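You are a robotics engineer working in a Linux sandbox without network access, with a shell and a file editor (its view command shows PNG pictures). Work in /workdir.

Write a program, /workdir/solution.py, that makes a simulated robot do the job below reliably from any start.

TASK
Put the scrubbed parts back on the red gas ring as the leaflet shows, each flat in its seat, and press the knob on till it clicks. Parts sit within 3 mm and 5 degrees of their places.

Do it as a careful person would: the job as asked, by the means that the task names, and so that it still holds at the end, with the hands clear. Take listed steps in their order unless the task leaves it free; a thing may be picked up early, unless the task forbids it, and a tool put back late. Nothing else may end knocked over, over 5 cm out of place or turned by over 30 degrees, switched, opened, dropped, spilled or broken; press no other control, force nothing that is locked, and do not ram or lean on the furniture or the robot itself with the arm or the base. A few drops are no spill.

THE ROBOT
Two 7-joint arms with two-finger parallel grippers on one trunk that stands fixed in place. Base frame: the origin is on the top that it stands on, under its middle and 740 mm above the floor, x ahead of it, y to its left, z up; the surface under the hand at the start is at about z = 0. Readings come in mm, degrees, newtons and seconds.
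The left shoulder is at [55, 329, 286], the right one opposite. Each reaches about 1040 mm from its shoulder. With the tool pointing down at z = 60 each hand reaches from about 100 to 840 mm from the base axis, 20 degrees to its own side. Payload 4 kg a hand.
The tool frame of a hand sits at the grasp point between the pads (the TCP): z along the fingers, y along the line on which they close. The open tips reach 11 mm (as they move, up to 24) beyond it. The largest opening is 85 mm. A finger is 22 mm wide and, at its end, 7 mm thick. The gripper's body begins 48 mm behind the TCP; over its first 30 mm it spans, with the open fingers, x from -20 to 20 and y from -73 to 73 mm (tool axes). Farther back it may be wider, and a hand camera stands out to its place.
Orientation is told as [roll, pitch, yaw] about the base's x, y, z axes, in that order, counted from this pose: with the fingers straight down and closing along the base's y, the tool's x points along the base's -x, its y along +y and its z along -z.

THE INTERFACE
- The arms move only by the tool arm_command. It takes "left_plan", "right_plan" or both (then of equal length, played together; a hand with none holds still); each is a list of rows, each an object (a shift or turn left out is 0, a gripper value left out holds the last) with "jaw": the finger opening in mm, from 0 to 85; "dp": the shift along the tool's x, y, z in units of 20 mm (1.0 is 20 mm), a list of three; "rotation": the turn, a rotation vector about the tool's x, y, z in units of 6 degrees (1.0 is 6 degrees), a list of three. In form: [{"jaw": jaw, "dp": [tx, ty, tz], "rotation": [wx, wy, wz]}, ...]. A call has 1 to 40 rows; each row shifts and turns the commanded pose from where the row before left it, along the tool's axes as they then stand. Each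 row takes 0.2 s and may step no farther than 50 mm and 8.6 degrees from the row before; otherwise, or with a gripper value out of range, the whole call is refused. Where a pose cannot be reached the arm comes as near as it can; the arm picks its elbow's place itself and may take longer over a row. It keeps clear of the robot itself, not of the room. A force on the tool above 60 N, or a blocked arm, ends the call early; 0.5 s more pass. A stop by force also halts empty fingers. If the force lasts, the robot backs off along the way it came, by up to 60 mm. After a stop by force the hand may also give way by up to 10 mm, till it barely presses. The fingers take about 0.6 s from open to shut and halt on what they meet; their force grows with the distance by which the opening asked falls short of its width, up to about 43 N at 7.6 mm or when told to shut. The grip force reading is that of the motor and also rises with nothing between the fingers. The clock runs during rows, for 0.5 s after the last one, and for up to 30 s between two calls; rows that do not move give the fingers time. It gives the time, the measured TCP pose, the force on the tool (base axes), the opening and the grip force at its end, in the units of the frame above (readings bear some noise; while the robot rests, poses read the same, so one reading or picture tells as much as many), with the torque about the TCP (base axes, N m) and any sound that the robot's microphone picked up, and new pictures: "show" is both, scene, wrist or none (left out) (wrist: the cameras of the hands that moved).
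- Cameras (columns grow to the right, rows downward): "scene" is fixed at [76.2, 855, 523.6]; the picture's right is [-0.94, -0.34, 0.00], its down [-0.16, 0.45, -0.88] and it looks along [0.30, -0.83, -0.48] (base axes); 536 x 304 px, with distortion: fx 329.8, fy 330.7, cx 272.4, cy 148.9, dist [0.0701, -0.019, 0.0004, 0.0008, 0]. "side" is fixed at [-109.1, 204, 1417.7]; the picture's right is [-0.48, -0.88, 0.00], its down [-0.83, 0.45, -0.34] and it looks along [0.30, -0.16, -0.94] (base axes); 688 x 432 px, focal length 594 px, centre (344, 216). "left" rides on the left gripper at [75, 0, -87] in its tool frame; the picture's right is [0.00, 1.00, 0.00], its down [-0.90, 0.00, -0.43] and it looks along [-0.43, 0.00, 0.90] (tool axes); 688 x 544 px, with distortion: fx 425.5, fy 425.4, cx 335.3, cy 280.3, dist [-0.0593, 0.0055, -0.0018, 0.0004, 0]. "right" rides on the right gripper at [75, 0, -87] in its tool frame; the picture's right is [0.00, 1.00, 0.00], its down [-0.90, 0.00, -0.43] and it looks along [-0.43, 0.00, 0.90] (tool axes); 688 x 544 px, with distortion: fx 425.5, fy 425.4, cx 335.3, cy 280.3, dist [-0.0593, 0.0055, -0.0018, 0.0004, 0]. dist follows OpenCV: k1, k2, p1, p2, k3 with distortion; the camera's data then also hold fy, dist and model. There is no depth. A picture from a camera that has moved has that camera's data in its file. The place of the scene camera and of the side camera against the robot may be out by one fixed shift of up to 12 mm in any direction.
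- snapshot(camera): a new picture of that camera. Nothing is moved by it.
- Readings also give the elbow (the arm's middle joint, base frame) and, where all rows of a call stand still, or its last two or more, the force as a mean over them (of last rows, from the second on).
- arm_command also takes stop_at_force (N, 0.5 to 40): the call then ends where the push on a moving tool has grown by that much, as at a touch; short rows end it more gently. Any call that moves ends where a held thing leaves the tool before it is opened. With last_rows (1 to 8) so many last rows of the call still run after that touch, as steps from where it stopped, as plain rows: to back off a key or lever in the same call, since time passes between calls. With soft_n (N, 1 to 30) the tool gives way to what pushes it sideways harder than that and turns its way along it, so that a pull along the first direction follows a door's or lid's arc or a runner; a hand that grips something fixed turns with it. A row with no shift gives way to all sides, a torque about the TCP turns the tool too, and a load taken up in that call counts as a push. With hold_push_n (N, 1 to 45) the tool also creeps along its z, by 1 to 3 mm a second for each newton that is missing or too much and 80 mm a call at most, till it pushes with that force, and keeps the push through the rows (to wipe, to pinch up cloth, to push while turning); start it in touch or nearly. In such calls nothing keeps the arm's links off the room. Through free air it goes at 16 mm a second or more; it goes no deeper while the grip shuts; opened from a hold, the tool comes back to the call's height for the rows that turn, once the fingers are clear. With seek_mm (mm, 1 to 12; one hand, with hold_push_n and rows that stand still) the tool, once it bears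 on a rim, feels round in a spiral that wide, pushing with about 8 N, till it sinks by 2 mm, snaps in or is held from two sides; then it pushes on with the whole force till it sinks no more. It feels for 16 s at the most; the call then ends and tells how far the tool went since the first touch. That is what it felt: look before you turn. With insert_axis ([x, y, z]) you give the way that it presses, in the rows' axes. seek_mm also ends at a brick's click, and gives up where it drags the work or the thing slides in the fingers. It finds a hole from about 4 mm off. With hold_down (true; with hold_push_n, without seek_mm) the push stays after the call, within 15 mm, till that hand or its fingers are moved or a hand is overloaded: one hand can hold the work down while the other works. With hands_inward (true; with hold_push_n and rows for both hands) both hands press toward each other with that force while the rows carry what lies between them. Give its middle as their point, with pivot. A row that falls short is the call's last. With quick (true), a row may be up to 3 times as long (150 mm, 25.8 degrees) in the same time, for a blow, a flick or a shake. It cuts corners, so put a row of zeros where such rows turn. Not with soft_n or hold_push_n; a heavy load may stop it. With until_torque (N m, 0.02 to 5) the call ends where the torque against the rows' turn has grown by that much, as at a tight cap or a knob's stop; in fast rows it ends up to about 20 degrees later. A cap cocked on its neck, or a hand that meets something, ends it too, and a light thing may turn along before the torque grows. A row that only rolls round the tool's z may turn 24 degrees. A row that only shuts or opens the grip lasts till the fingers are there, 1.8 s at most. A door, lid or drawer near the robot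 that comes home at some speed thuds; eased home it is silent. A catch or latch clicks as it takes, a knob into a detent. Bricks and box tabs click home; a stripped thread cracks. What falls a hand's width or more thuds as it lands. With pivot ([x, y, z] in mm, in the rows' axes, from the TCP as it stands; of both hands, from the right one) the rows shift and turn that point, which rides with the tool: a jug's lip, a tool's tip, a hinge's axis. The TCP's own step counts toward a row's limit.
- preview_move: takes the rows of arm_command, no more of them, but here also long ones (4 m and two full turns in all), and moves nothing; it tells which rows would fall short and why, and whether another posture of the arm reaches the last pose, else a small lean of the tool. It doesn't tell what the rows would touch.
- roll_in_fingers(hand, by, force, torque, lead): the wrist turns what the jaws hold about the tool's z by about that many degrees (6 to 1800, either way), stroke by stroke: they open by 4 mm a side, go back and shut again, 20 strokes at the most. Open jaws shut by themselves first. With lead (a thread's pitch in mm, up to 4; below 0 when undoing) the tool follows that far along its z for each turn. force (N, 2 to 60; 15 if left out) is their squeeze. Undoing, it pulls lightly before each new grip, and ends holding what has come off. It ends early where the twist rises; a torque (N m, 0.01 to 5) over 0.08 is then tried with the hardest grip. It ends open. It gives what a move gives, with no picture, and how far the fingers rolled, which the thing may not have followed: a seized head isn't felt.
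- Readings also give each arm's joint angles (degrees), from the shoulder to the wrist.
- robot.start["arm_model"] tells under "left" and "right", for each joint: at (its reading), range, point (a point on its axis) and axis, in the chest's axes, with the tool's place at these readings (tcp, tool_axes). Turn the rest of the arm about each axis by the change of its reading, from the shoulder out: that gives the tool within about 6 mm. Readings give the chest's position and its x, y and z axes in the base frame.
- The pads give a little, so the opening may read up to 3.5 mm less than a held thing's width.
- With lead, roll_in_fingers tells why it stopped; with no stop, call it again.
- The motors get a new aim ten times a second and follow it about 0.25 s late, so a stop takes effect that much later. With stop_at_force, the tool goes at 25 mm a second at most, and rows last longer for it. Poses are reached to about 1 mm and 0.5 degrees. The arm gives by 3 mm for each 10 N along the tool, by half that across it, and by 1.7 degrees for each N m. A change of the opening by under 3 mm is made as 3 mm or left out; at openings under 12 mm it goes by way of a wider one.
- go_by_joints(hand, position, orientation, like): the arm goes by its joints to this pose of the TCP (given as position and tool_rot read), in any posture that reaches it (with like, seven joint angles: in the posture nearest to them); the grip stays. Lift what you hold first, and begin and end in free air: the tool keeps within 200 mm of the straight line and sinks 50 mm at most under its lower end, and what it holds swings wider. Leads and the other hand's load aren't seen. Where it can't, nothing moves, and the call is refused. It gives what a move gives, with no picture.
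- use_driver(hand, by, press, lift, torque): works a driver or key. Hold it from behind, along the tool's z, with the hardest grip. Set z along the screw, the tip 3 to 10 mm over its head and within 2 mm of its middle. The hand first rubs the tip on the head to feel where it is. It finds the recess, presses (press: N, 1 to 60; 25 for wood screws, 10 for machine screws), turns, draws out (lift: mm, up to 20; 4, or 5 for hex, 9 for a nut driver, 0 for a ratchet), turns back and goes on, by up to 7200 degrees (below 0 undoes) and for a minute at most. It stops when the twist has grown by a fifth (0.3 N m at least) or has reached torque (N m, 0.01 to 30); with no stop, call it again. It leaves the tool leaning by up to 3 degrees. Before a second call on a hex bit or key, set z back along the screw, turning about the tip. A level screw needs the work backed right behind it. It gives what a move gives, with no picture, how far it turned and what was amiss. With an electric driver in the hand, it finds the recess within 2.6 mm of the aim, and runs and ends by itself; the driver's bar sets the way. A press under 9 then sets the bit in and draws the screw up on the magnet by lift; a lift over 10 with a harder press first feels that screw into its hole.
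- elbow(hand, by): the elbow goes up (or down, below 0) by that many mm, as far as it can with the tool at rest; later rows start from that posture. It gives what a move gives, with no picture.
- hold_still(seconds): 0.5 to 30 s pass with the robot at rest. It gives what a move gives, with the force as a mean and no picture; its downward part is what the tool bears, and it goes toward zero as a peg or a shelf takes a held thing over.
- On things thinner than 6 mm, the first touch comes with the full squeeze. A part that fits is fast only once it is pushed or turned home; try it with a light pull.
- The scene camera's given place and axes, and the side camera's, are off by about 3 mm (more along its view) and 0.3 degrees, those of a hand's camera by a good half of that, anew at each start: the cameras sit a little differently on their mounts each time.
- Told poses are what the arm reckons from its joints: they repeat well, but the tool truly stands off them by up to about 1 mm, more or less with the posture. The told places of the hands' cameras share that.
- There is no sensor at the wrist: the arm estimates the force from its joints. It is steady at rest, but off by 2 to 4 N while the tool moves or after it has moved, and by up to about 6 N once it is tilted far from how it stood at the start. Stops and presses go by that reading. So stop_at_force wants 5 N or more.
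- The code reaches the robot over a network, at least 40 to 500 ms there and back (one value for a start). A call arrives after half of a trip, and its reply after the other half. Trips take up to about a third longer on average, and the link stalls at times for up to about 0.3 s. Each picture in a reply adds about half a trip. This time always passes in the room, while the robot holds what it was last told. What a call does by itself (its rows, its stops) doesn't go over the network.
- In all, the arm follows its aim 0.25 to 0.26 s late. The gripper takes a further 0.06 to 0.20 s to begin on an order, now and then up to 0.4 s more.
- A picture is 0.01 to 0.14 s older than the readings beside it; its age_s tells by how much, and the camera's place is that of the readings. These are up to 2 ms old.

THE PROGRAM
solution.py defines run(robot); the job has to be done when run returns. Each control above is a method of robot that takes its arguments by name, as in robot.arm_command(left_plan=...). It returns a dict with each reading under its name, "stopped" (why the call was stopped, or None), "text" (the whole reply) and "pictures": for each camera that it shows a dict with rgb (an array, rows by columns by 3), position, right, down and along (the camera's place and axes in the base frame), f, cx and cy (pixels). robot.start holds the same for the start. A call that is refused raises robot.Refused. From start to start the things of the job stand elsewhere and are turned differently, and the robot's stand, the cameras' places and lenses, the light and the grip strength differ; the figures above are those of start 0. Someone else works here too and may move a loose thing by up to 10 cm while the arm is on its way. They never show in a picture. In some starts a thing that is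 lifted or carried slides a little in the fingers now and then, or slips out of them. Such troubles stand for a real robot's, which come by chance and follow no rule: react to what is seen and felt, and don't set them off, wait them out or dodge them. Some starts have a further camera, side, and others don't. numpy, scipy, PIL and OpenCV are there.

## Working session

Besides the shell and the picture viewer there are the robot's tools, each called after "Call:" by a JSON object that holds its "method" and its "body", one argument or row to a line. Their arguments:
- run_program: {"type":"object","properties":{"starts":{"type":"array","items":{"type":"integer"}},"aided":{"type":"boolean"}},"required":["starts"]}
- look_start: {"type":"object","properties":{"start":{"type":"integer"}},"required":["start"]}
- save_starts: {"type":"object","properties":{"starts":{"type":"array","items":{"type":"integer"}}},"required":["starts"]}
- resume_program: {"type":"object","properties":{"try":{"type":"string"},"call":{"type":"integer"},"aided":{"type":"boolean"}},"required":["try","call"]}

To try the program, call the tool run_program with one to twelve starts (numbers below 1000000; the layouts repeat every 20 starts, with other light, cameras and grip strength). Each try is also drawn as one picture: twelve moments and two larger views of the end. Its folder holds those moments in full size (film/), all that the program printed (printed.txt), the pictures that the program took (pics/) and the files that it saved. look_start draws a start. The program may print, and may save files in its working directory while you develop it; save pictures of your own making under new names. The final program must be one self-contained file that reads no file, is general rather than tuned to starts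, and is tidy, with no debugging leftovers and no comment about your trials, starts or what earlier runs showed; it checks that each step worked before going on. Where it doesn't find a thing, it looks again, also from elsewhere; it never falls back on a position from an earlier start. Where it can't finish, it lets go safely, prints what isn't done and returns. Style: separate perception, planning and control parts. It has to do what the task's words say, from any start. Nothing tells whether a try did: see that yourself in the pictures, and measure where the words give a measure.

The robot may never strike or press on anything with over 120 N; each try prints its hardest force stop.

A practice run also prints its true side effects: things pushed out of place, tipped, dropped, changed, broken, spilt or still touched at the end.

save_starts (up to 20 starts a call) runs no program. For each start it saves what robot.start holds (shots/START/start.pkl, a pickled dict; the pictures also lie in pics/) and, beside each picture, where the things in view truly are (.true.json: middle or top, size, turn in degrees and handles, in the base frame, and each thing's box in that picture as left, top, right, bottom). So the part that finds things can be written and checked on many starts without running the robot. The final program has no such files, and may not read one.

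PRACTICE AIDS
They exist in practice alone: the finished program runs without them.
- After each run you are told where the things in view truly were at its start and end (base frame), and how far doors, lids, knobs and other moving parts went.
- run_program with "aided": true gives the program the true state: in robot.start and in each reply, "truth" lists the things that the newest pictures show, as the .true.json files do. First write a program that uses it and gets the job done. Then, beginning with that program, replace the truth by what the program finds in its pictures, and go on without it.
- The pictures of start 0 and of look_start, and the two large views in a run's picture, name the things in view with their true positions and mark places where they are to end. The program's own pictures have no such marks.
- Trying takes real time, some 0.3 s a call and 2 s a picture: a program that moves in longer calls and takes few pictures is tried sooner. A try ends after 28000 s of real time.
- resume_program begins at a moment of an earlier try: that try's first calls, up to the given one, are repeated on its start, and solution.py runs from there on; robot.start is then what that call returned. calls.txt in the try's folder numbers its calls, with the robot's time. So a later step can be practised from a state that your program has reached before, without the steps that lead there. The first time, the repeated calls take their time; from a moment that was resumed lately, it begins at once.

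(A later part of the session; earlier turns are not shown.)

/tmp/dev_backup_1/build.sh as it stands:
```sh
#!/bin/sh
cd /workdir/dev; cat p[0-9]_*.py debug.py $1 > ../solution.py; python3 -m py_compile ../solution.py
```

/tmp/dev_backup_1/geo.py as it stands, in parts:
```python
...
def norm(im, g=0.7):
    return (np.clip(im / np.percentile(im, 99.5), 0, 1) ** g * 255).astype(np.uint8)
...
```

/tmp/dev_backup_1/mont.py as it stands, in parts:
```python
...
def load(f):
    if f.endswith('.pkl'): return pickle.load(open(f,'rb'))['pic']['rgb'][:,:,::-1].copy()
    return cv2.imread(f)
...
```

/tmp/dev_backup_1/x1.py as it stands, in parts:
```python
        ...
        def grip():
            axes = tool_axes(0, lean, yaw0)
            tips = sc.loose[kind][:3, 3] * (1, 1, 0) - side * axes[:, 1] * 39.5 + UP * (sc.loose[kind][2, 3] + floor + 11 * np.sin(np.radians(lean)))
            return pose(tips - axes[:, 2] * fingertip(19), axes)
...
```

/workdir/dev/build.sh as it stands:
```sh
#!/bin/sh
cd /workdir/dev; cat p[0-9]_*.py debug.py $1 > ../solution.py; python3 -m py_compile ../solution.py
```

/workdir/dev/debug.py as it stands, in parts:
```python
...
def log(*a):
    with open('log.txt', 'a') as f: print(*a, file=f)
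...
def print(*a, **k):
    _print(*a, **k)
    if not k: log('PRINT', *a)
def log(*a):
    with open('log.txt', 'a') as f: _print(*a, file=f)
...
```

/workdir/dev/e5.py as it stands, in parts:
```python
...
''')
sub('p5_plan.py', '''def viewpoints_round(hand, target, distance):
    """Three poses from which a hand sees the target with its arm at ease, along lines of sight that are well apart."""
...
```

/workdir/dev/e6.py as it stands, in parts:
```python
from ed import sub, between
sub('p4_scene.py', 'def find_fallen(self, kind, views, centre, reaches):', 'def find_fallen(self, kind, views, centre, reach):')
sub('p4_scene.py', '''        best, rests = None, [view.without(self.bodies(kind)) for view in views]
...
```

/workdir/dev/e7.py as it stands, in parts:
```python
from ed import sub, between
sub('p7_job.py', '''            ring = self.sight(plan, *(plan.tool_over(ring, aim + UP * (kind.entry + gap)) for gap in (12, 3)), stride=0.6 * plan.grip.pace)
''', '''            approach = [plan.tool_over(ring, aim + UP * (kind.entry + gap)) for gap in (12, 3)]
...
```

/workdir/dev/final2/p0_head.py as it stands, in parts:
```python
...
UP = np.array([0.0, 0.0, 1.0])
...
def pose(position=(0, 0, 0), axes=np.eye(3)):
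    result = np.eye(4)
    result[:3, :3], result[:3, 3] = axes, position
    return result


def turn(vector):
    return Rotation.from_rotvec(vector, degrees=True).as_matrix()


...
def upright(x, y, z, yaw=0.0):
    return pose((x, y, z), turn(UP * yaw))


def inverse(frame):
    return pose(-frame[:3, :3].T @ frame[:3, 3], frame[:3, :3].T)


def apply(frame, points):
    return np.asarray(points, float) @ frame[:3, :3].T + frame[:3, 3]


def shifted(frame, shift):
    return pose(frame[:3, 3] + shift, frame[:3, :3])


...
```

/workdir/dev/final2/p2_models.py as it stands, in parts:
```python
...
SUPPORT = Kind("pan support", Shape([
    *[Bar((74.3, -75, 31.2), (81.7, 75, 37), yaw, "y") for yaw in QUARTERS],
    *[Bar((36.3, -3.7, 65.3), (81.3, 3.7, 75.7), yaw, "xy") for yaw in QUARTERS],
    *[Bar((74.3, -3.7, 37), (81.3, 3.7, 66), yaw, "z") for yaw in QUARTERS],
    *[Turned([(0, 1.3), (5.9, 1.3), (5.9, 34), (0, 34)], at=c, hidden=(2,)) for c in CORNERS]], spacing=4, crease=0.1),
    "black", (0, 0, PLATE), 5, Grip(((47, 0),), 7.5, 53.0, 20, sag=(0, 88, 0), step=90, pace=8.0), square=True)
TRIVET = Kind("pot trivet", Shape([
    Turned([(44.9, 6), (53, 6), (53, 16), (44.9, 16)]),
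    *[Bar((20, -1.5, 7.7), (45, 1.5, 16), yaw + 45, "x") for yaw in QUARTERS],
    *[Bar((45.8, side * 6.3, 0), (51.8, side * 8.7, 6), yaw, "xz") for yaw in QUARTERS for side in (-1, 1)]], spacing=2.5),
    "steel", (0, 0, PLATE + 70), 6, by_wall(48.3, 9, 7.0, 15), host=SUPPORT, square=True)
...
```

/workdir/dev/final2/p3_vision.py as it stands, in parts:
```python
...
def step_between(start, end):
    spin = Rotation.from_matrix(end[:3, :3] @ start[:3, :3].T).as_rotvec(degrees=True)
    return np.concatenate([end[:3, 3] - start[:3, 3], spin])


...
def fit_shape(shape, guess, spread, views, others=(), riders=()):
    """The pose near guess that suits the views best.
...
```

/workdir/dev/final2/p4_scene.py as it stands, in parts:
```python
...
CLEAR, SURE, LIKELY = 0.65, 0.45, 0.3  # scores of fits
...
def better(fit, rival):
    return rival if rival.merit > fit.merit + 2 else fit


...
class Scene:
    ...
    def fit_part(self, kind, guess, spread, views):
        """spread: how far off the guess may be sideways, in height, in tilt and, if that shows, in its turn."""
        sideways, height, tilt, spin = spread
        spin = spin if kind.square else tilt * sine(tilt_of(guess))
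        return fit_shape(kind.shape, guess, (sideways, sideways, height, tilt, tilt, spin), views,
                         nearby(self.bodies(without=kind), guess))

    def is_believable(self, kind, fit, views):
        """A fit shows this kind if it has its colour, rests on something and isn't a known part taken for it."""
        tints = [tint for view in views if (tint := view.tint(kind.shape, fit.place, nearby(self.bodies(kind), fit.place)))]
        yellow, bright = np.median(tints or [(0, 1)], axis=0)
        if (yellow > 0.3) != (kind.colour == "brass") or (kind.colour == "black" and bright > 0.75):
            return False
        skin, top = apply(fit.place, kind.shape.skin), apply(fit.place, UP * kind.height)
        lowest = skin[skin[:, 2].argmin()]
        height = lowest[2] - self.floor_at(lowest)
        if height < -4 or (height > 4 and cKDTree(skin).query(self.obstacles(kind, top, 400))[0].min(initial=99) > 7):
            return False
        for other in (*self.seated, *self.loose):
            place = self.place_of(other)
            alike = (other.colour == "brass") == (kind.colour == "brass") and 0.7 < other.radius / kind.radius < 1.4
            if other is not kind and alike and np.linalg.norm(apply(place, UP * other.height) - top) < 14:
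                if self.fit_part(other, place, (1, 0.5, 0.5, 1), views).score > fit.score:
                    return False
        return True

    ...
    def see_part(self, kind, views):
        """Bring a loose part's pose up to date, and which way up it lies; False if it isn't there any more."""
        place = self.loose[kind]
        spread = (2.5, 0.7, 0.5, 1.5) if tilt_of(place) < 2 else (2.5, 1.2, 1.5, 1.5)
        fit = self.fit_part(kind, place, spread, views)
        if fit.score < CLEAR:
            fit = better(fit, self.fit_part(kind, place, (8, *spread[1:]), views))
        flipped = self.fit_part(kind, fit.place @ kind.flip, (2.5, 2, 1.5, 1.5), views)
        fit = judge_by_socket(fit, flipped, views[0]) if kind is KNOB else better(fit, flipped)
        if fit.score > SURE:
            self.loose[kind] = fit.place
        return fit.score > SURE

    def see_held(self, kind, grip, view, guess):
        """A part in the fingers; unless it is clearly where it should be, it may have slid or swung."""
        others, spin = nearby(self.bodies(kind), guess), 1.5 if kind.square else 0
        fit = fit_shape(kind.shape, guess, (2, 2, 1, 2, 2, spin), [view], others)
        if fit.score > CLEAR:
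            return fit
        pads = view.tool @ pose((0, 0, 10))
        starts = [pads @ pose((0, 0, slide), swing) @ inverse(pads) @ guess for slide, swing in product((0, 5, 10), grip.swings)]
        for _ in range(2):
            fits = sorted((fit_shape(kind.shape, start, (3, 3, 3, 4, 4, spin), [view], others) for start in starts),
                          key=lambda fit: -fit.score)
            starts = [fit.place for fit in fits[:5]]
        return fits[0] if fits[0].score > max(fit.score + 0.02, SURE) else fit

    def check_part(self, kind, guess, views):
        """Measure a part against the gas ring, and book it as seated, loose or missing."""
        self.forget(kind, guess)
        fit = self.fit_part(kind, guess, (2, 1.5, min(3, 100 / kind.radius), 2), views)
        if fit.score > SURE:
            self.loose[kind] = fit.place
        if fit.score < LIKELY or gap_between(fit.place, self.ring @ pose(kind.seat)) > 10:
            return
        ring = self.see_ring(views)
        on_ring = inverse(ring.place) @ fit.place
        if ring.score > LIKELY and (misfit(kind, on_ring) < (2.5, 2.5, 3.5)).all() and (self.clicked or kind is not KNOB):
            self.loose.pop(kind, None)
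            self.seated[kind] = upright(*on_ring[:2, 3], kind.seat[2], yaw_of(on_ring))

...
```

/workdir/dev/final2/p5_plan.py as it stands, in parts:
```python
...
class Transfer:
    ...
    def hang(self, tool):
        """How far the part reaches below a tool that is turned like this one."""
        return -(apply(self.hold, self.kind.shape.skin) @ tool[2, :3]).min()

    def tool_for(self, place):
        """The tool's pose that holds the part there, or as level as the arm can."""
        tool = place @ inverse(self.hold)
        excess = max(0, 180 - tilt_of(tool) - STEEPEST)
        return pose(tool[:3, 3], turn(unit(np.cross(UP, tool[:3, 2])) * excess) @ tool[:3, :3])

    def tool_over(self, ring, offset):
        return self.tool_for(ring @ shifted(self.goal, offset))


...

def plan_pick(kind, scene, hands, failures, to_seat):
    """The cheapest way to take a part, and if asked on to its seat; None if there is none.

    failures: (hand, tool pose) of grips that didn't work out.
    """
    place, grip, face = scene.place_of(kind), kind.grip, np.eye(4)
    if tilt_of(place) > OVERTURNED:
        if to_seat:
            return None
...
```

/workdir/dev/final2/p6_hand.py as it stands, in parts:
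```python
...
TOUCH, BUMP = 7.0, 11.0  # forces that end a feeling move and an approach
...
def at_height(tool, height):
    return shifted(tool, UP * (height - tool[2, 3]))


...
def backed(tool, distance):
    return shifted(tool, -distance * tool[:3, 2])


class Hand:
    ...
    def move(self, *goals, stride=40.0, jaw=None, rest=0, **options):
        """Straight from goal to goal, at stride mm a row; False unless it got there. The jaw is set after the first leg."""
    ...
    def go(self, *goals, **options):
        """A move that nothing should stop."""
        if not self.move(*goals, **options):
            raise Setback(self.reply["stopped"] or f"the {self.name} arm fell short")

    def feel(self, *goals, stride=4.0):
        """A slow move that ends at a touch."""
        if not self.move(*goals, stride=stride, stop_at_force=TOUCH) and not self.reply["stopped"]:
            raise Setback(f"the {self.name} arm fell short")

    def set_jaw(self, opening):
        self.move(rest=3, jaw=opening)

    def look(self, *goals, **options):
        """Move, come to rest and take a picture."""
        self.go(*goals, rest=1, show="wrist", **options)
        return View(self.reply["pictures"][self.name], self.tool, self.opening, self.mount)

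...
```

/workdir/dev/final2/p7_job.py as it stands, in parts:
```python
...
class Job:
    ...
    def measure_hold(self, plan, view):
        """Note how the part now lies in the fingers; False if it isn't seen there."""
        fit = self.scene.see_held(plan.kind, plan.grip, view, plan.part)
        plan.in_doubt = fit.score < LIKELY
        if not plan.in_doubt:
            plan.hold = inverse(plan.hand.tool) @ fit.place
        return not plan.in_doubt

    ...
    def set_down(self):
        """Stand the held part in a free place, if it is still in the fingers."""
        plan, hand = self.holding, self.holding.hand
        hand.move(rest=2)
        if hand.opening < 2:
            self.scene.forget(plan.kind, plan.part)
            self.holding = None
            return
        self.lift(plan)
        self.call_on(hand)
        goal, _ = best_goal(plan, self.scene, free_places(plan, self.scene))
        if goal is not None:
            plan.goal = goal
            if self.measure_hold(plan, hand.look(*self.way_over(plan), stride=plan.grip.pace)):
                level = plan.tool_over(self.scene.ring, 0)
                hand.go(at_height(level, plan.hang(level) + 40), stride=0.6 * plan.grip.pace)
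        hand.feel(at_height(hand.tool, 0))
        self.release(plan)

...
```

```bash
cd /workdir/dev; cat ed.py; cat > e8.py <<'E'
from ed import *
def rep(f, a, b):
    s = open(f).read(); assert s.count(a) == 1, (f, a, s.count(a)); open(f, 'w').write(s.replace(a, b))
rep('p4_scene.py', '''    def is_believable(self''', '''    def find_turn(self, kind, fit, views):
        """The trivet's rim suits any turn, and its thin spokes guide a fit only from close by: try every turn."""
        if kind is not TRIVET or fit.score < LIKELY:
            return fit
        rivals = [self.fit_part(kind, fit.place @ upright(0, 0, 0, yaw), (0.8, 0.8, 0.8, 2), views) for yaw in range(-45, 45, 5)]
        return better(fit, max(rivals, key=lambda rival: rival.merit))

    def is_believable(self''')
rep('p4_scene.py', '''        flipped = self.fit_part(kind, fit.place @ kind.flip''', '''        fit = self.find_turn(kind, fit, views)
        flipped = self.fit_part(kind, fit.place @ kind.flip''')
rep('p4_scene.py', '''        fit = fit_shape(kind.shape, guess, (2, 2, 1, 2, 2, spin), [view], others)
''', '''        fit = self.find_turn(kind, fit_shape(kind.shape, guess, (2, 2, 1, 2, 2, spin), [view], others), [view])
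''')
rep('p4_scene.py', '''        return fits[0] if fits[0].score > max(fit.score + 0.02, SURE) else fit
''', '''        rival = self.find_turn(kind, fits[0], [view])
        return rival if rival.score > max(fit.score + 0.02, SURE) else fit
''')
rep('p4_scene.py', '''        fit = self.fit_part(kind, guess, (2, 1.5, min(3, 100 / kind.radius), 2), views)
''', '''        fit = self.find_turn(kind, self.fit_part(kind, guess, (2, 1.5, min(3, 100 / kind.radius), 2), views), views)
''')
rep('p5_plan.py', '''def plan_pick(kind''', '''def way_down(plan, scene):
    """The tool's pose that holds a part just over its goal; if it hangs tilted, also those that tip it level on its foot."""
    goal, skin = scene.ring @ plan.goal, plan.kind.shape.skin
    tool = plan.tool_for(goal)
    part = tool @ plan.hold
    foot, swing = skin[apply(part, skin)[:, 2].argmin()], step_between(part, goal)[3:]
    hinge, arm = apply(goal, foot) + 2 * UP, tool[:3, 3] - apply(part, foot)
    return [pose(hinge + turn(swing * share) @ arm, tool[:3, :3]) for share in np.linspace(0, 1, 1 + int(np.linalg.norm(swing) / 7))]


def plan_pick(kind''')
rep('p7_job.py', '''                level = plan.tool_over(self.scene.ring, 0)
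                hand.go(at_height(level, plan.hang(level) + 40), stride=0.6 * plan.grip.pace)
''', '''                landing, *tipping = way_down(plan, self.scene)
                hand.go(shifted(landing, 35 * UP), stride=0.6 * plan.grip.pace)
                if tipping:
                    hand.move(landing, *tipping, stride=4, stop_at_force=BUMP)
                    self.measure_hold(plan, hand.look())
''')
E
PYTHONPATH=. python3 e8.py; cat > x4.py <<'E'

# injected: a weak first grip on the pan support (it swings), and a wrong belief about the trivet's turn
_done = Counter()
_close = Job.close_on
def _weak(self, plan, tool):
    hand = plan.hand
    _done[plan.kind] += 1
    if plan.kind is SUPPORT and _done[SUPPORT] <= 2:
        out = backed(tool, (tool[:3, 3] - hand.tool[:3, 3]) @ tool[:3, 2] - 4)
        if _done[SUPPORT] == 1:
            hand.feel(out, tool); hand.set_jaw(4.5); log('INJECT weak grip')
        else:
            hand.feel(backed(out, 12), backed(tool, 12)); hand.set_jaw(0); log('INJECT shallow grip')
            plan.hold = inverse(hand.tool) @ tool @ plan.hold
        return
    _close(self, plan, tool)
    if plan.kind is TRIVET and _done[TRIVET] == 1:
        plan.hold = plan.hold @ upright(0, 0, 0, 17); log('INJECT turn')
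Job.close_on = _weak
E
sh build.sh x4.py; grep -n "hang(" p*.py
```

```text
def sub(f, a, b):
    s=open(f).read(); assert s.count(a)==1, (f, a, s.count(a)); open(f,'w').write(s.replace(a,b))
def between(f, a, b, new):
    """replace from the start of a up to (not including) b"""
    s=open(f).read(); assert s.count(a)==1, (f, a, s.count(a)); i=s.index(a); j=s.index(b,i) if b else len(s); open(f,'w').write(s[:i]+new+s[j:])
p5_plan.py:36:    def hang(self, tool):
p5_plan.py:172:    return top + 20 + max(plan.hang(tool @ pose(axes=swing)) for tool, swing in product(ends, plan.grip.swings))
```

Call:
{"method": "run_program", "body": {
  "starts": [121,122,124,126],
  "aided": true
}}

```text
start 121: the program ran to its end; ended at 482 s after 187 calls; force stops 0; side effects: none; picture: runs/025_start121/film.png
truly, at the start (base frame, mm): gas ring middle [377.0, 15.0, 40.0], turned -92.0 degrees; drip dish middle [423.0, 292.0, 11.0], turned -88.0 degrees; burner base middle [246.0, 262.0, 22.0], turned -88.0 degrees; large crown middle [240.0, -281.0, 13.0], turned -81.0 degrees; cover ring middle [259.0, -405.0, 9.0], turned -81.0 degrees; small crown middle [467.0, 416.0, 17.0], turned -88.0 degrees; burner cap middle [402.0, 414.0, 9.0], turned -88.0 degrees; pan support middle [425.0, -318.0, 42.0], turned -81.0 degrees; pot trivet middle [257.0, 380.0, 12.0], turned -88.0 degrees; control knob middle [345.0, 413.0, 14.0], turned -88.0 degrees; gas ring leaflet middle [649.0, -14.0, 133.0], turned -90.0 degrees; burner tray middle [344.0, 325.0, 9.0], turned -88.0 degrees; trivet tray middle [354.0, -329.0, 7.0], turned -81.0 degrees
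truly, at the end (base frame, mm): gas ring middle [377.0, 15.0, 40.0], turned -92.0 degrees; drip dish middle [391.0, 14.0, 69.0], turned -92.0 degrees; burner base middle [392.0, 14.0, 84.0], turned -89.0 degrees; large crown middle [392.0, 14.0, 94.0], turned -90.0 degrees; cover ring middle [392.0, 15.0, 104.0], turned -92.0 degrees; small crown middle [392.0, 14.0, 105.0], turned -92.0 degrees; burner cap middle [391.0, 14.0, 118.0], turned -91.0 degrees; pan support middle [392.0, 14.0, 100.0], turned -92.0 degrees; pot trivet middle [392.0, 14.0, 140.0], turned -91.0 degrees; control knob middle [261.0, 18.0, 72.0], turned -88.0 degrees; orange cloth middle [363.0, -570.0, 26.0], its own corners [[437.0, -607.0, 3.0], [354.0, -523.0, 3.0], [266.0, -515.0, 3.0], [362.0, -694.0, 3.0]], 28% lying open; trivet tray middle [354.0, -329.0, 7.0], turned -81.0 degrees; burner tray middle [344.0, 325.0, 9.0], turned -88.0 degrees; soap box middle [230.0, -740.0, 17.0], turned -86.0 degrees; steel wool box middle [140.0, -740.0, 20.0], turned -93.0 degrees; polish tin middle [50.0, -750.0, 16.0], turned -90.0 degrees
Setback: the pan support can't be seated as it is held
All parts are seated and the knob has clicked on.

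start 122: the program ran to its end; ended at 408 s after 160 calls; force stops 0; side effects: none; picture: runs/025_start122/film.png
truly, at the start (base frame, mm): gas ring middle [384.0, 108.0, 40.0], turned -89.0 degrees; drip dish middle [419.0, 378.0, 11.0], turned -94.0 degrees; burner base middle [240.0, 364.0, 22.0], turned -94.0 degrees; large crown middle [236.0, -186.0, 13.0], turned -76.0 degrees; cover ring middle [267.0, -307.0, 9.0], turned -76.0 degrees; small crown middle [474.0, 498.0, 17.0], turned -94.0 degrees; burner cap middle [409.0, 502.0, 9.0], turned -94.0 degrees; pan support middle [423.0, -205.0, 42.0], turned -76.0 degrees; pot trivet middle [262.0, 481.0, 12.0], turned -94.0 degrees; control knob middle [352.0, 505.0, 14.0], turned -94.0 degrees; gas ring leaflet middle [649.0, 86.0, 133.0], turned -90.0 degrees; trivet tray middle [354.0, -223.0, 7.0], turned -76.0 degrees; burner tray middle [343.0, 418.0, 9.0], turned -94.0 degrees
truly, at the end (base frame, mm): gas ring middle [384.0, 108.0, 40.0], turned -89.0 degrees; drip dish middle [398.0, 108.0, 69.0], turned -88.0 degrees; burner base middle [397.0, 109.0, 84.0], turned -89.0 degrees; large crown middle [398.0, 108.0, 94.0], turned -89.0 degrees; cover ring middle [398.0, 109.0, 104.0], turned -90.0 degrees; small crown middle [398.0, 108.0, 105.0], turned -89.0 degrees; burner cap middle [398.0, 108.0, 118.0], turned -89.0 degrees; pan support middle [398.0, 108.0, 100.0], turned -89.0 degrees; pot trivet middle [398.0, 108.0, 140.0], turned -89.0 degrees; control knob middle [268.0, 105.0, 72.0], turned -89.0 degrees; orange cloth middle [363.0, -470.0, 26.0], its own corners [[437.0, -507.0, 3.0], [354.0, -423.0, 3.0], [266.0, -415.0, 3.0], [362.0, -594.0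, 3.0]], 28% lying open; burner tray middle [343.0, 418.0, 9.0], turned -94.0 degrees; soap box middle [230.0, -640.0, 17.0], turned -86.0 degrees; steel wool box middle [140.0, -640.0, 20.0], turned -93.0 degrees; trivet tray middle [354.0, -223.0, 7.0], turned -76.0 degrees; polish tin middle [50.0, -650.0, 16.0], turned -90.0 degrees
All parts are seated and the knob has clicked on.

start 124: the program ran to its end; ended at 484 s after 186 calls; force stops 0; side effects: none; picture: runs/025_start124/film.png
truly, at the start (base frame, mm): gas ring middle [362.0, 25.0, 40.0], turned -92.0 degrees; drip dish middle [448.0, 275.0, 11.0], turned -90.0 degrees; burner base middle [270.0, 250.0, 22.0], turned -90.0 degrees; large crown middle [245.0, -229.0, 13.0], turned -88.0 degrees; cover ring middle [249.0, -354.0, 9.0], turned -88.0 degrees; small crown middle [495.0, 398.0, 17.0], turned -90.0 degrees; burner cap middle [430.0, 398.0, 9.0], turned -90.0 degrees; pan support middle [424.0, -287.0, 42.0], turned -88.0 degrees; pot trivet middle [285.0, 368.0, 12.0], turned -90.0 degrees; control knob middle [373.0, 398.0, 14.0], turned -90.0 degrees; gas ring leaflet middle [649.0, -14.0, 133.0], turned -90.0 degrees; burner tray middle [370.0, 310.0, 9.0], turned -90.0 degrees; trivet tray middle [352.0, -290.0, 7.0], turned -88.0 degrees
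truly, at the end (base frame, mm): gas ring middle [362.0, 25.0, 40.0], turned -92.0 degrees; drip dish middle [376.0, 25.0, 69.0], turned -92.0 degrees; burner base middle [376.0, 24.0, 84.0], turned -92.0 degrees; large crown middle [376.0, 25.0, 94.0], turned -90.0 degrees; cover ring middle [376.0, 25.0, 104.0], turned -93.0 degrees; small crown middle [376.0, 24.0, 105.0], turned -92.0 degrees; burner cap middle [376.0, 24.0, 118.0], turned -90.0 degrees; pan support middle [376.0, 25.0, 100.0], turned -92.0 degrees; pot trivet middle [376.0, 25.0, 140.0], turned -92.0 degrees; control knob middle [246.0, 29.0, 72.0], turned -91.0 degrees; orange cloth middle [363.0, -570.0, 26.0], its own corners [[437.0, -607.0, 3.0], [354.0, -523.0, 3.0], [266.0, -515.0, 3.0], [362.0, -694.0, 3.0]], 28% lying open; burner tray middle [368.0, 312.0, 9.0], turned -89.0 degrees; trivet tray middle [352.0, -290.0, 7.0], turned -88.0 degrees; soap box middle [230.0, -740.0, 17.0], turned -86.0 degrees; steel wool box middle [140.0, -740.0, 20.0], turned -93.0 degrees
Setback: the pan support can't be seated as it is held
All parts are seated and the knob has clicked on.

start 126: the program ran to its end; ended at 505 s after 186 calls; force stops 0; side effects: none; picture: runs/025_start126/film.png
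truly, at the start (base frame, mm): gas ring middle [360.0, 9.0, 40.0], turned -88.0 degrees; drip dish middle [422.0, 283.0, 11.0], turned -91.0 degrees; burner base middle [243.0, 262.0, 22.0], turned -91.0 degrees; large crown middle [265.0, -290.0, 13.0], turned -81.0 degrees; cover ring middle [285.0, -413.0, 9.0], turned -81.0 degrees; small crown middle [471.0, 405.0, 17.0], turned -91.0 degrees; burner cap middle [406.0, 407.0, 9.0], turned -91.0 degrees; pan support middle [450.0, -325.0, 42.0], turned -81.0 degrees; pot trivet middle [261.0, 380.0, 12.0], turned -91.0 degrees; control knob middle [349.0, 408.0, 14.0], turned -91.0 degrees; gas ring leaflet middle [649.0, -14.0, 133.0], turned -90.0 degrees; burner tray middle [344.0, 320.0, 9.0], turned -91.0 degrees; trivet tray middle [379.0, -337.0, 7.0], turned -81.0 degrees
truly, at the end (base frame, mm): gas ring middle [360.0, 9.0, 40.0], turned -88.0 degrees; drip dish middle [373.0, 10.0, 69.0], turned -88.0 degrees; burner base middle [374.0, 10.0, 84.0], turned -87.0 degrees; large crown middle [374.0, 10.0, 94.0], turned -87.0 degrees; cover ring middle [374.0, 10.0, 104.0], turned -89.0 degrees; small crown middle [375.0, 10.0, 105.0], turned -88.0 degrees; burner cap middle [374.0, 10.0, 118.0], turned -88.0 degrees; pan support middle [374.0, 10.0, 100.0], turned -88.0 degrees; pot trivet middle [374.0, 10.0, 140.0], turned -88.0 degrees; control knob middle [244.0, 5.0, 72.0], turned -88.0 degrees; orange cloth middle [363.0, -570.0, 26.0], its own corners [[437.0, -607.0, 3.0], [354.0, -523.0, 3.0], [266.0, -515.0, 3.0], [362.0, -694.0, 3.0]], 28% lying open; trivet tray middle [379.0, -337.0, 7.0], turned -81.0 degrees; burner tray middle [344.0, 320.0, 9.0], turned -91.0 degrees; soap box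 middle [230.0, -740.0, 17.0], turned -86.0 degrees; steel wool box middle [140.0, -740.0, 20.0], turned -93.0 degrees
Setback: the pan support can't be seated as it is held
All parts are seated and the knob has clicked on.
```

```bash
cd /workdir/runs; for r in 025_start121 025_start124 025_start126; do echo == $r; awk '/== set_down pan support/{f=1} /== inspect|== search/{f=0} f' $r/log.txt | sed -E "s/ J \[[^]]*\]//; s/ err \[[^]]*\]//" | cut -c1-175 | head -20; done; for r in 025_start121 025_start122 025_start124 025_start126; do awk '/INJECT turn/{f=1} /== install control knob/{f=0} f' $r/log.txt | grep -E "held|misfit|view" | cut -c1-150 | sed -n '1,2p;$p'; done
```

```text
== 025_start121
== 025_start124
== 025_start126
  [view 78 left t=402.7 cpu=43] TRUE pot trivet [257.0, 381.0, 84.0] tilt 0
    held pot trivet 0.78 [256.59 380.74  75.52] yaw 1.01 tilt 0.20 [  0.05  -0.24  -4.19  -0.37  -2.7  -17.4 ]
    misfit pot trivet [0.39 0.38 0.52] [ 0.31 -0.23 -0.21]
  [view 67 left t=324.7 cpu=25] TRUE pot trivet [263.0, 480.0, 91.0] tilt 0
    held pot trivet 0.86 [263.05 480.59  82.32] yaw -2.95 tilt 0.05 [  0.22   0.02   0.35   0.19   0.34 -16.45]
    misfit pot trivet [0.2  0.32 0.28] [-0.15 -0.13 -0.03]
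  [view 78 left t=405.0 cpu=49] TRUE pot trivet [284.0, 370.0, 88.0] tilt 1
    held pot trivet 0.82 [283.49 369.83  80.11] yaw 0.05 tilt 0.48 [  0.17   0.44  -0.91  -0.26  -0.19 -17.75]
    misfit pot trivet [0.27 0.25 0.1 ] [ 0.27  0.05 -0.19]
  [view 78 left t=421.7 cpu=41] TRUE pot trivet [261.0, 379.0, 90.0] tilt 0
    held pot trivet 0.8 [259.79 379.5   82.46] yaw -1.46 tilt 0.31 [ -0.36  -0.32  -0.09   0.22   0.2  -16.96]
    misfit pot trivet [0.44 0.11 0.12] [ 0.38 -0.23 -0.05]
```

```bash
cd /workdir/runs; for r in 025_start121 025_start124 025_start126; do echo == $r; awk '/== set_down/{f=1} /== inspect|== search/{f=0} f' $r/log.txt | sed -E "s/ J \[[^]]*\]//; s/ err \[[^]]*\]//" | cut -c1-185 | head -22; done
```

```text
== 025_start121
== set_down
  [r t=300.7 [387.5, -43.4, 288.7] [0.8, 46.9, -91.0] F [-1.4, -0.8, -0.8] jaw 8.1 11.7   ]
== lift pan support
  [r t=301.7 [388.0, -43.7, 291.2] [0.9, 46.9, -90.9] F [-2.1, 0.8, 0.2] jaw 8.1 11.5   ]
  [view 62 right t=301.7 cpu=33] TRUE pan support [390.0, -16.0, 241.0] tilt 45
    held pan support 0.72 [389.04 -43.33 214.09] yaw -1.93 tilt 45.02 [ 0.16 -0.05 -0.25 -0.06 -0.04  0.02]
  [r t=312.1 [392.9, -379.0, 276.1] [0.0, 47.0, -89.7] F [-2.2, 1.0, -1.0] jaw 8.1 11.4   ]
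  [view 63 right t=312.1 cpu=34] TRUE pan support [393.0, -351.0, 225.0] tilt 45
    held pan support 0.77 [ 393.13 -378.62  198.54] yaw 0.15 tilt 45.08 [ 0.03 -0.14 -0.45 -0.16 -0.06 -0.01]
  [r t=318.2 [392.0, -298.8, 179.1] [0.0, 47.0, -89.6] F [-1.4, 0.8, -1.6] jaw 8.1 11.6   ]
  [r t=326.3 [393.4, -372.6, 75.7] [0.1, 47.2, -89.7] F [-1.6, -1.1, 1.5] jaw 8.1 11.9 stopped in row 37 (right hand): the force on the tool changed by as much as was asked; the  ]
  [r t=327.1 [393.4, -372.3, 75.9] [0.1, 47.1, -89.7] F [-1.6, -0.8, 1.1] jaw 8.1 12.0   ]
  [view 64 right t=327.1 cpu=34] TRUE pan support [393.0, -315.0, 43.0] tilt 1
    held pan support 0.78 [ 393.18 -315.34    4.51] yaw 0.16 tilt 0.42 [-0.54 56.45  6.17 44.56  0.3   0.09]
  [r t=332.2 [393.3, -372.1, 74.6] [0.1, 47.3, -89.7] F [-0.8, 0.6, 2.8] jaw 8.1 12.0 stopped in row 3 (right hand): the force on the tool changed by as much as was asked; the   ]
== release pan support
  [r t=333.4 [393.4, -372.1, 74.7] [0.1, 47.2, -89.7] F [-1.7, 0.0, 4.8] jaw 11.5 0.1   ]
  [r t=335.4 [393.0, -372.6, 105.7] [0.1, 47.2, -89.7] F [0.4, 0.2, 4.5] jaw 11.5 0.0   ]
  [r t=336.9 [393.6, -371.9, 135.6] [0.0, 46.8, -89.9] F [-2.2, 1.6, 4.7] jaw 85.1 0.1   ]
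  [view 65 right t=336.9 cpu=38] TRUE pan support [393.0, -315.0, 42.0] tilt 0
    fit pan support 0.85 0.79 196 [ 393.35 -315.31    3.96] yaw 0.30 tilt 0.09 [ 0.27 -0.42  0.55  0.31  0.    0.14]
== 025_start124
== set_down
  [r t=302.1 [374.2, -29.7, 293.7] [0.6, 46.8, -91.4] F [-0.5, -1.3, -3.5] jaw 7.9 14.1   ]
== lift pan support
  [r t=303.1 [374.2, -29.7, 293.7] [0.6, 46.8, -91.4] F [-0.3, -1.3, -3.6] jaw 7.9 14.4   ]
  [view 62 right t=303.1 cpu=40] TRUE pan support [375.0, -4.0, 245.0] tilt 45
    held pan support 0.74 [374.77 -31.44 218.48] yaw -2.02 tilt 45.03 [ 0.01  0.    0.06 -0.02 -0.02  0.  ]
  [r t=313.0 [393.0, -340.2, 275.4] [-0.1, 47.2, -90.4] F [0.3, -0.8, -5.1] jaw 7.9 14.6   ]
  [view 63 right t=313.0 cpu=40] TRUE pan support [393.0, -314.0, 227.0] tilt 45
    held pan support 0.71 [ 393.36 -341.47  200.15] yaw -0.34 tilt 44.72 [ 0.37 -0.08 -0.02 -0.09 -0.02 -0.02]
  [r t=319.1 [393.2, -263.8, 175.2] [-0.2, 47.0, -89.9] F [0.9, -1.2, -3.1] jaw 7.9 13.7   ]
  [r t=327.4 [392.8, -334.0, 73.1] [-0.1, 47.1, -89.9] F [-1.9, -1.4, -3.1] jaw 7.9 14.2 stopped in row 38 (right hand): the force on the tool changed by as much as was asked; the  ]
  [r t=328.2 [392.8, -333.9, 73.1] [-0.1, 47.1, -89.9] F [-1.7, -1.6, -3.2] jaw 7.9 13.9   ]
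  [view 64 right t=328.2 cpu=40] TRUE pan support [392.0, -278.0, 43.0] tilt 1
    held pan support 0.7 [ 393.03 -278.74    4.46] yaw 0.10 tilt 0.71 [-0.15 56.56  6.61 44.11  0.04 -0.03]
  [r t=333.6 [393.1, -333.8, 71.4] [-0.1, 47.2, -89.8] F [-1.0, -0.5, -1.9] jaw 7.6 13.6 stopped in row 3 (right hand): the force on the tool changed by as much as was asked; the   ]
== release pan support
  [r t=335.2 [393.0, -333.8, 71.3] [-0.1, 47.2, -89.9] F [-1.1, -0.9, 1.3] jaw 11.2 0.0   ]
  [r t=337.2 [392.5, -334.0, 101.7] [0.0, 47.1, -89.8] F [0.0, 0.0, -0.2] jaw 11.2 0.1   ]
  [r t=338.7 [392.8, -333.4, 132.6] [0.1, 47.0, -89.9] F [0.3, -0.4, -0.5] jaw 85.2 0.1   ]
  [view 65 right t=338.7 cpu=44] TRUE pan support [392.0, -278.0, 42.0] tilt 0
    fit pan support 0.82 0.74 181 [ 393.09 -278.06    3.33] yaw 0.11 tilt 0.09 [-0.15  0.46  0.47  0.65 -0.02 -0.08]
== 025_start126
== set_down
  [r t=313.9 [375.2, -44.4, 286.5] [0.4, 46.8, -87.2] F [-1.3, 0.7, -4.8] jaw 8.0 13.2   ]
== lift pan support
  [r t=315.0 [375.2, -44.4, 286.5] [0.4, 46.8, -87.2] F [-1.3, 0.8, -4.8] jaw 8.0 13.3   ]
  [view 62 right t=315.0 cpu=32] TRUE pan support [374.0, -19.0, 238.0] tilt 45
    held pan support 0.73 [375.26 -46.3  211.12] yaw 2.26 tilt 45.12 [ 0.03 -0.12  0.   -0.01 -0.01 -0.1 ]
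  [r t=325.9 [416.1, -381.9, 251.0] [0.4, 47.0, -89.6] F [0.4, 0.6, -4.6] jaw 8.0 13.5   ]
  [view 63 right t=325.9 cpu=32] TRUE pan support [416.0, -356.0, 202.0] tilt 45
    held pan support 0.77 [ 416.52 -383.34  175.6 ] yaw -0.17 tilt 44.90 [ 0.44  0.19 -0.01  0.02 -0.06 -0.01]
  [r t=331.4 [415.9, -303.9, 175.9] [0.1, 47.2, -89.9] F [-1.3, 0.0, -4.6] jaw 8.0 13.2   ]
  [r t=339.6 [417.9, -375.9, 73.5] [0.2, 47.1, -89.9] F [-0.6, -0.1, -3.0] jaw 8.0 12.8 stopped in row 38 (right hand): the force on the tool changed by as much as was asked; the  ]
  [r t=340.6 [417.8, -375.6, 73.7] [0.2, 47.0, -89.9] F [-0.6, 0.2, -3.4] jaw 8.0 13.2   ]
  [view 64 right t=340.6 cpu=32] TRUE pan support [418.0, -321.0, 42.0] tilt 0
    held pan support 0.78 [ 417.63 -320.52    4.12] yaw -0.13 tilt 0.18 [-0.41 56.53  5.83 45.05 -0.09  0.09]
  [r t=345.9 [417.8, -375.6, 73.1] [0.2, 47.1, -89.8] F [-0.8, 0.1, -3.4] jaw 8.0 13.7 stopped in row 2 (right hand): the force on the tool changed by as much as was asked; the   ]
== release pan support
  [r t=347.2 [417.8, -375.6, 73.1] [0.2, 47.1, -89.8] F [-0.6, 0.1, 0.2] jaw 11.5 0.0   ]
  [r t=349.4 [417.2, -375.8, 104.0] [0.2, 47.1, -89.8] F [-0.3, 0.6, -1.1] jaw 11.5 0.0   ]
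  [r t=351.0 [417.8, -375.7, 134.2] [0.2, 47.1, -89.4] F [0.3, 0.3, -0.8] jaw 85.0 0.1   ]
  [view 65 right t=351.0 cpu=36] TRUE pan support [418.0, -321.0, 42.0] tilt 0
    fit pan support 0.85 0.77 193 [ 417.52 -320.3     4.18] yaw -0.18 tilt 0.26 [-0.01  0.09  0.56 -0.01  0.01 -0.14]
```

```bash
cd /workdir/runs/025_start124; python3 - <<'E'
import pickle,glob
last=None
for f in sorted(glob.glob('v*.pkl')):
    d=pickle.load(open(f,'rb')); t=d['truth'] or []; t=t['things'] if isinstance(t,dict) else t
    for x in t:
        if x['name']=='burner tray':
            k=(tuple(x['centre']),x.get('yaw'))
            if k!=last: print(f,d['time'],d['hand'],k)
            last=k
E
cd /workdir/dev; cat >> x4.py <<'E'
_sd = Job.set_down
def _tight(self):
    if self.holding.kind is SUPPORT and _done[SUPPORT] == 1:
        self.holding.hand.set_jaw(0); log('INJECT tighten')
    _sd(self)
Job.set_down = _tight
E
sed -i 's/_done\[SUPPORT\] <= 2/_done[SUPPORT] <= 1/; s/hand.set_jaw(4.5)/hand.set_jaw(5.0)/' x4.py; sh build.sh x4.py
```

```text
v001.pkl 32.6 right ((370.0, 310.0, 9.0), -90.0)
v053.pkl 250.6 left ((368.0, 312.0, 9.0), -89.0)
```

Call:
{"method": "run_program", "body": {
  "starts": [121,132,136,138],
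  "aided": true
}}

```text
start 121: the program ran to its end; ended at 504 s after 193 calls; force stops 0; side effects: none; picture: runs/026_start121/film.png
truly, at the start (base frame, mm): gas ring middle [377.0, 15.0, 40.0], turned -92.0 degrees; drip dish middle [423.0, 292.0, 11.0], turned -88.0 degrees; burner base middle [246.0, 262.0, 22.0], turned -88.0 degrees; large crown middle [240.0, -281.0, 13.0], turned -81.0 degrees; cover ring middle [259.0, -405.0, 9.0], turned -81.0 degrees; small crown middle [467.0, 416.0, 17.0], turned -88.0 degrees; burner cap middle [402.0, 414.0, 9.0], turned -88.0 degrees; pan support middle [425.0, -318.0, 42.0], turned -81.0 degrees; pot trivet middle [257.0, 380.0, 12.0], turned -88.0 degrees; control knob middle [345.0, 413.0, 14.0], turned -88.0 degrees; gas ring leaflet middle [649.0, -14.0, 133.0], turned -90.0 degrees; burner tray middle [344.0, 325.0, 9.0], turned -88.0 degrees; trivet tray middle [354.0, -329.0, 7.0], turned -81.0 degrees
truly, at the end (base frame, mm): gas ring middle [377.0, 15.0, 40.0], turned -92.0 degrees; drip dish middle [391.0, 14.0, 69.0], turned -92.0 degrees; burner base middle [391.0, 13.0, 84.0], turned -92.0 degrees; large crown middle [392.0, 14.0, 94.0], turned -88.0 degrees; cover ring middle [393.0, 14.0, 104.0], turned -92.0 degrees; small crown middle [392.0, 14.0, 105.0], turned -92.0 degrees; burner cap middle [391.0, 14.0, 118.0], turned -92.0 degrees; pan support middle [391.0, 15.0, 100.0], turned -91.0 degrees; pot trivet middle [392.0, 14.0, 140.0], turned -92.0 degrees; control knob middle [261.0, 18.0, 72.0], turned -91.0 degrees; orange cloth middle [363.0, -570.0, 26.0], its own corners [[437.0, -607.0, 3.0], [354.0, -523.0, 3.0], [266.0, -515.0, 3.0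], [362.0, -694.0, 3.0]], 28% lying open; trivet tray middle [354.0, -330.0, 7.0], turned -81.0 degrees; burner tray middle [344.0, 325.0, 9.0], turned -88.0 degrees; soap box middle [230.0, -740.0, 17.0], turned -86.0 degrees; steel wool box middle [140.0, -740.0, 20.0], turned -93.0 degrees; polish tin middle [50.0, -750.0, 16.0], turned -90.0 degrees
Setback: the pan support can't be seated as it is held
All parts are seated and the knob has clicked on.

start 132: the program ran to its end; ended at 468 s after 185 calls; force stops 0; side effects: none; picture: runs/026_start132/film.png
truly, at the start (base frame, mm): gas ring middle [325.0, 68.0, 40.0], turned -93.0 degrees; drip dish middle [377.0, 337.0, 11.0], turned -91.0 degrees; burner base middle [199.0, 314.0, 22.0], turned -91.0 degrees; large crown middle [203.0, -215.0, 13.0], turned -81.0 degrees; cover ring middle [222.0, -339.0, 9.0], turned -81.0 degrees; small crown middle [426.0, 460.0, 17.0], turned -91.0 degrees; burner cap middle [361.0, 460.0, 9.0], turned -91.0 degrees; pan support middle [388.0, -253.0, 42.0], turned -81.0 degrees; pot trivet middle [215.0, 432.0, 12.0], turned -91.0 degrees; control knob middle [304.0, 461.0, 14.0], turned -91.0 degrees; gas ring leaflet middle [599.0, 36.0, 133.0], turned -90.0 degrees; burner tray middle [300.0, 373.0, 9.0], turned -91.0 degrees; trivet tray middle [317.0, -264.0, 7.0], turned -81.0 degrees
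truly, at the end (base frame, mm): gas ring middle [325.0, 68.0, 40.0], turned -93.0 degrees; drip dish middle [339.0, 67.0, 69.0], turned -93.0 degrees; burner base middle [340.0, 67.0, 84.0], turned -93.0 degrees; large crown middle [339.0, 67.0, 94.0], turned -91.0 degrees; cover ring middle [339.0, 67.0, 104.0], turned -94.0 degrees; small crown middle [340.0, 67.0, 105.0], turned -93.0 degrees; burner cap middle [340.0, 67.0, 118.0], turned -93.0 degrees; pan support middle [339.0, 67.0, 100.0], turned -93.0 degrees; pot trivet middle [340.0, 67.0, 140.0], turned -92.0 degrees; control knob middle [209.0, 73.0, 72.0], turned -92.0 degrees; orange cloth middle [313.0, -520.0, 26.0], its own corners [[387.0, -557.0, 3.0], [304.0, -473.0, 3.0], [216.0, -465.0, 3.0], [312.0, -644.0, 3.0]], 28% lying open; burner tray middle [300.0, 373.0, 9.0], turned -91.0 degrees; trivet tray middle [317.0, -264.0, 7.0], turned -81.0 degrees; soap box middle [180.0, -690.0, 17.0], turned -86.0 degrees; steel wool box middle [90.0, -690.0, 20.0], turned -93.0 degrees
Setback: the cover ring isn't where it was
Setback: the cover ring isn't where it was
All parts are seated and the knob has clicked on.

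start 136: the program ran to its end; ended at 506 s after 187 calls; force stops 0; side effects: none; picture: runs/026_start136/film.png
truly, at the start (base frame, mm): gas ring middle [349.0, 13.0, 40.0], turned -92.0 degrees; drip dish middle [425.0, 295.0, 11.0], turned -98.0 degrees; burner base middle [245.0, 294.0, 22.0], turned -98.0 degrees; large crown middle [233.0, -250.0, 13.0], turned -84.0 degrees; cover ring middle [247.0, -374.0, 9.0], turned -84.0 degrees; small crown middle [488.0, 411.0, 17.0], turned -98.0 degrees; burner cap middle [424.0, 419.0, 9.0], turned -98.0 degrees; pan support middle [417.0, -294.0, 42.0], turned -84.0 degrees; pot trivet middle [276.0, 409.0, 12.0], turned -98.0 degrees; control knob middle [368.0, 427.0, 14.0], turned -98.0 degrees; burner tray middle [353.0, 340.0, 9.0], turned -98.0 degrees; gas ring leaflet middle [649.0, -14.0, 133.0], turned -90.0 degrees; trivet tray middle [345.0, -302.0, 7.0], turned -84.0 degrees
truly, at the end (base frame, mm): gas ring middle [349.0, 13.0, 40.0], turned -92.0 degrees; drip dish middle [362.0, 13.0, 69.0], turned -91.0 degrees; burner base middle [363.0, 13.0, 84.0], turned -91.0 degrees; large crown middle [363.0, 14.0, 94.0], turned -90.0 degrees; cover ring middle [364.0, 14.0, 104.0], turned -92.0 degrees; small crown middle [363.0, 12.0, 105.0], turned -92.0 degrees; burner cap middle [363.0, 13.0, 118.0], turned -91.0 degrees; pan support middle [363.0, 13.0, 100.0], turned -91.0 degrees; pot trivet middle [363.0, 13.0, 140.0], turned -91.0 degrees; control knob middle [233.0, 17.0, 72.0], turned -92.0 degrees; orange cloth middle [363.0, -570.0, 26.0], its own corners [[437.0, -607.0, 3.0], [354.0, -523.0, 3.0], [266.0, -515.0, 3.0], [362.0, -694.0, 3.0]], 28%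 lying open; burner tray middle [353.0, 340.0, 9.0], turned -98.0 degrees; trivet tray middle [345.0, -302.0, 7.0], turned -84.0 degrees; soap box middle [230.0, -740.0, 17.0], turned -86.0 degrees; steel wool box middle [140.0, -740.0, 20.0], turned -93.0 degrees
Setback: the pan support can't be seated as it is held
All parts are seated and the knob has clicked on.

start 138: the program ran to its end; ended at 471 s after 184 calls; force stops 0; side effects: none; picture: runs/026_start138/film.png
truly, at the start (base frame, mm): gas ring middle [307.0, 109.0, 40.0], turned -89.0 degrees; drip dish middle [386.0, 394.0, 11.0], turned -87.0 degrees; burner base middle [210.0, 359.0, 22.0], turned -87.0 degrees; large crown middle [218.0, -177.0, 13.0], turned -80.0 degrees; cover ring middle [241.0, -299.0, 9.0], turned -80.0 degrees; small crown middle [425.0, 520.0, 17.0], turned -87.0 degrees; burner cap middle [361.0, 516.0, 9.0], turned -87.0 degrees; pan support middle [404.0, -208.0, 42.0], turned -80.0 degrees; pot trivet middle [218.0, 477.0, 12.0], turned -87.0 degrees; control knob middle [304.0, 513.0, 14.0], turned -87.0 degrees; gas ring leaflet middle [599.0, 86.0, 133.0], turned -90.0 degrees; trivet tray middle [333.0, -221.0, 7.0], turned -80.0 degrees; burner tray middle [306.0, 425.0, 9.0], turned -87.0 degrees
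truly, at the end (base frame, mm): gas ring middle [307.0, 109.0, 40.0], turned -89.0 degrees; drip dish middle [321.0, 109.0, 69.0], turned -89.0 degrees; burner base middle [320.0, 109.0, 84.0], turned -89.0 degrees; large crown middle [321.0, 110.0, 94.0], turned -89.0 degrees; cover ring middle [321.0, 111.0, 104.0], turned 0.0 degrees; small crown middle [321.0, 109.0, 105.0], turned -89.0 degrees; burner cap middle [321.0, 109.0, 118.0], turned -90.0 degrees; pan support middle [321.0, 110.0, 100.0], turned -89.0 degrees; pot trivet middle [321.0, 110.0, 140.0], turned -89.0 degrees; control knob middle [191.0, 108.0, 72.0], turned -89.0 degrees; orange cloth middle [313.0, -470.0, 26.0], its own corners [[387.0, -507.0, 3.0], [304.0, -423.0, 3.0], [216.0, -415.0, 3.0], [312.0, -594.0, 3.0]], 28% lying open; burner tray middle [304.0, 426.0, 9.0], turned -86.0 degrees; soap box middle [180.0, -640.0, 17.0], turned -86.0 degrees; trivet tray middle [333.0, -221.0, 7.0], turned -80.0 degrees; steel wool box middle [90.0, -640.0, 20.0], turned -93.0 degrees; polish tin middle [0.0, -650.0, 16.0], turned -90.0 degrees
All parts are seated and the knob has clicked on.
```

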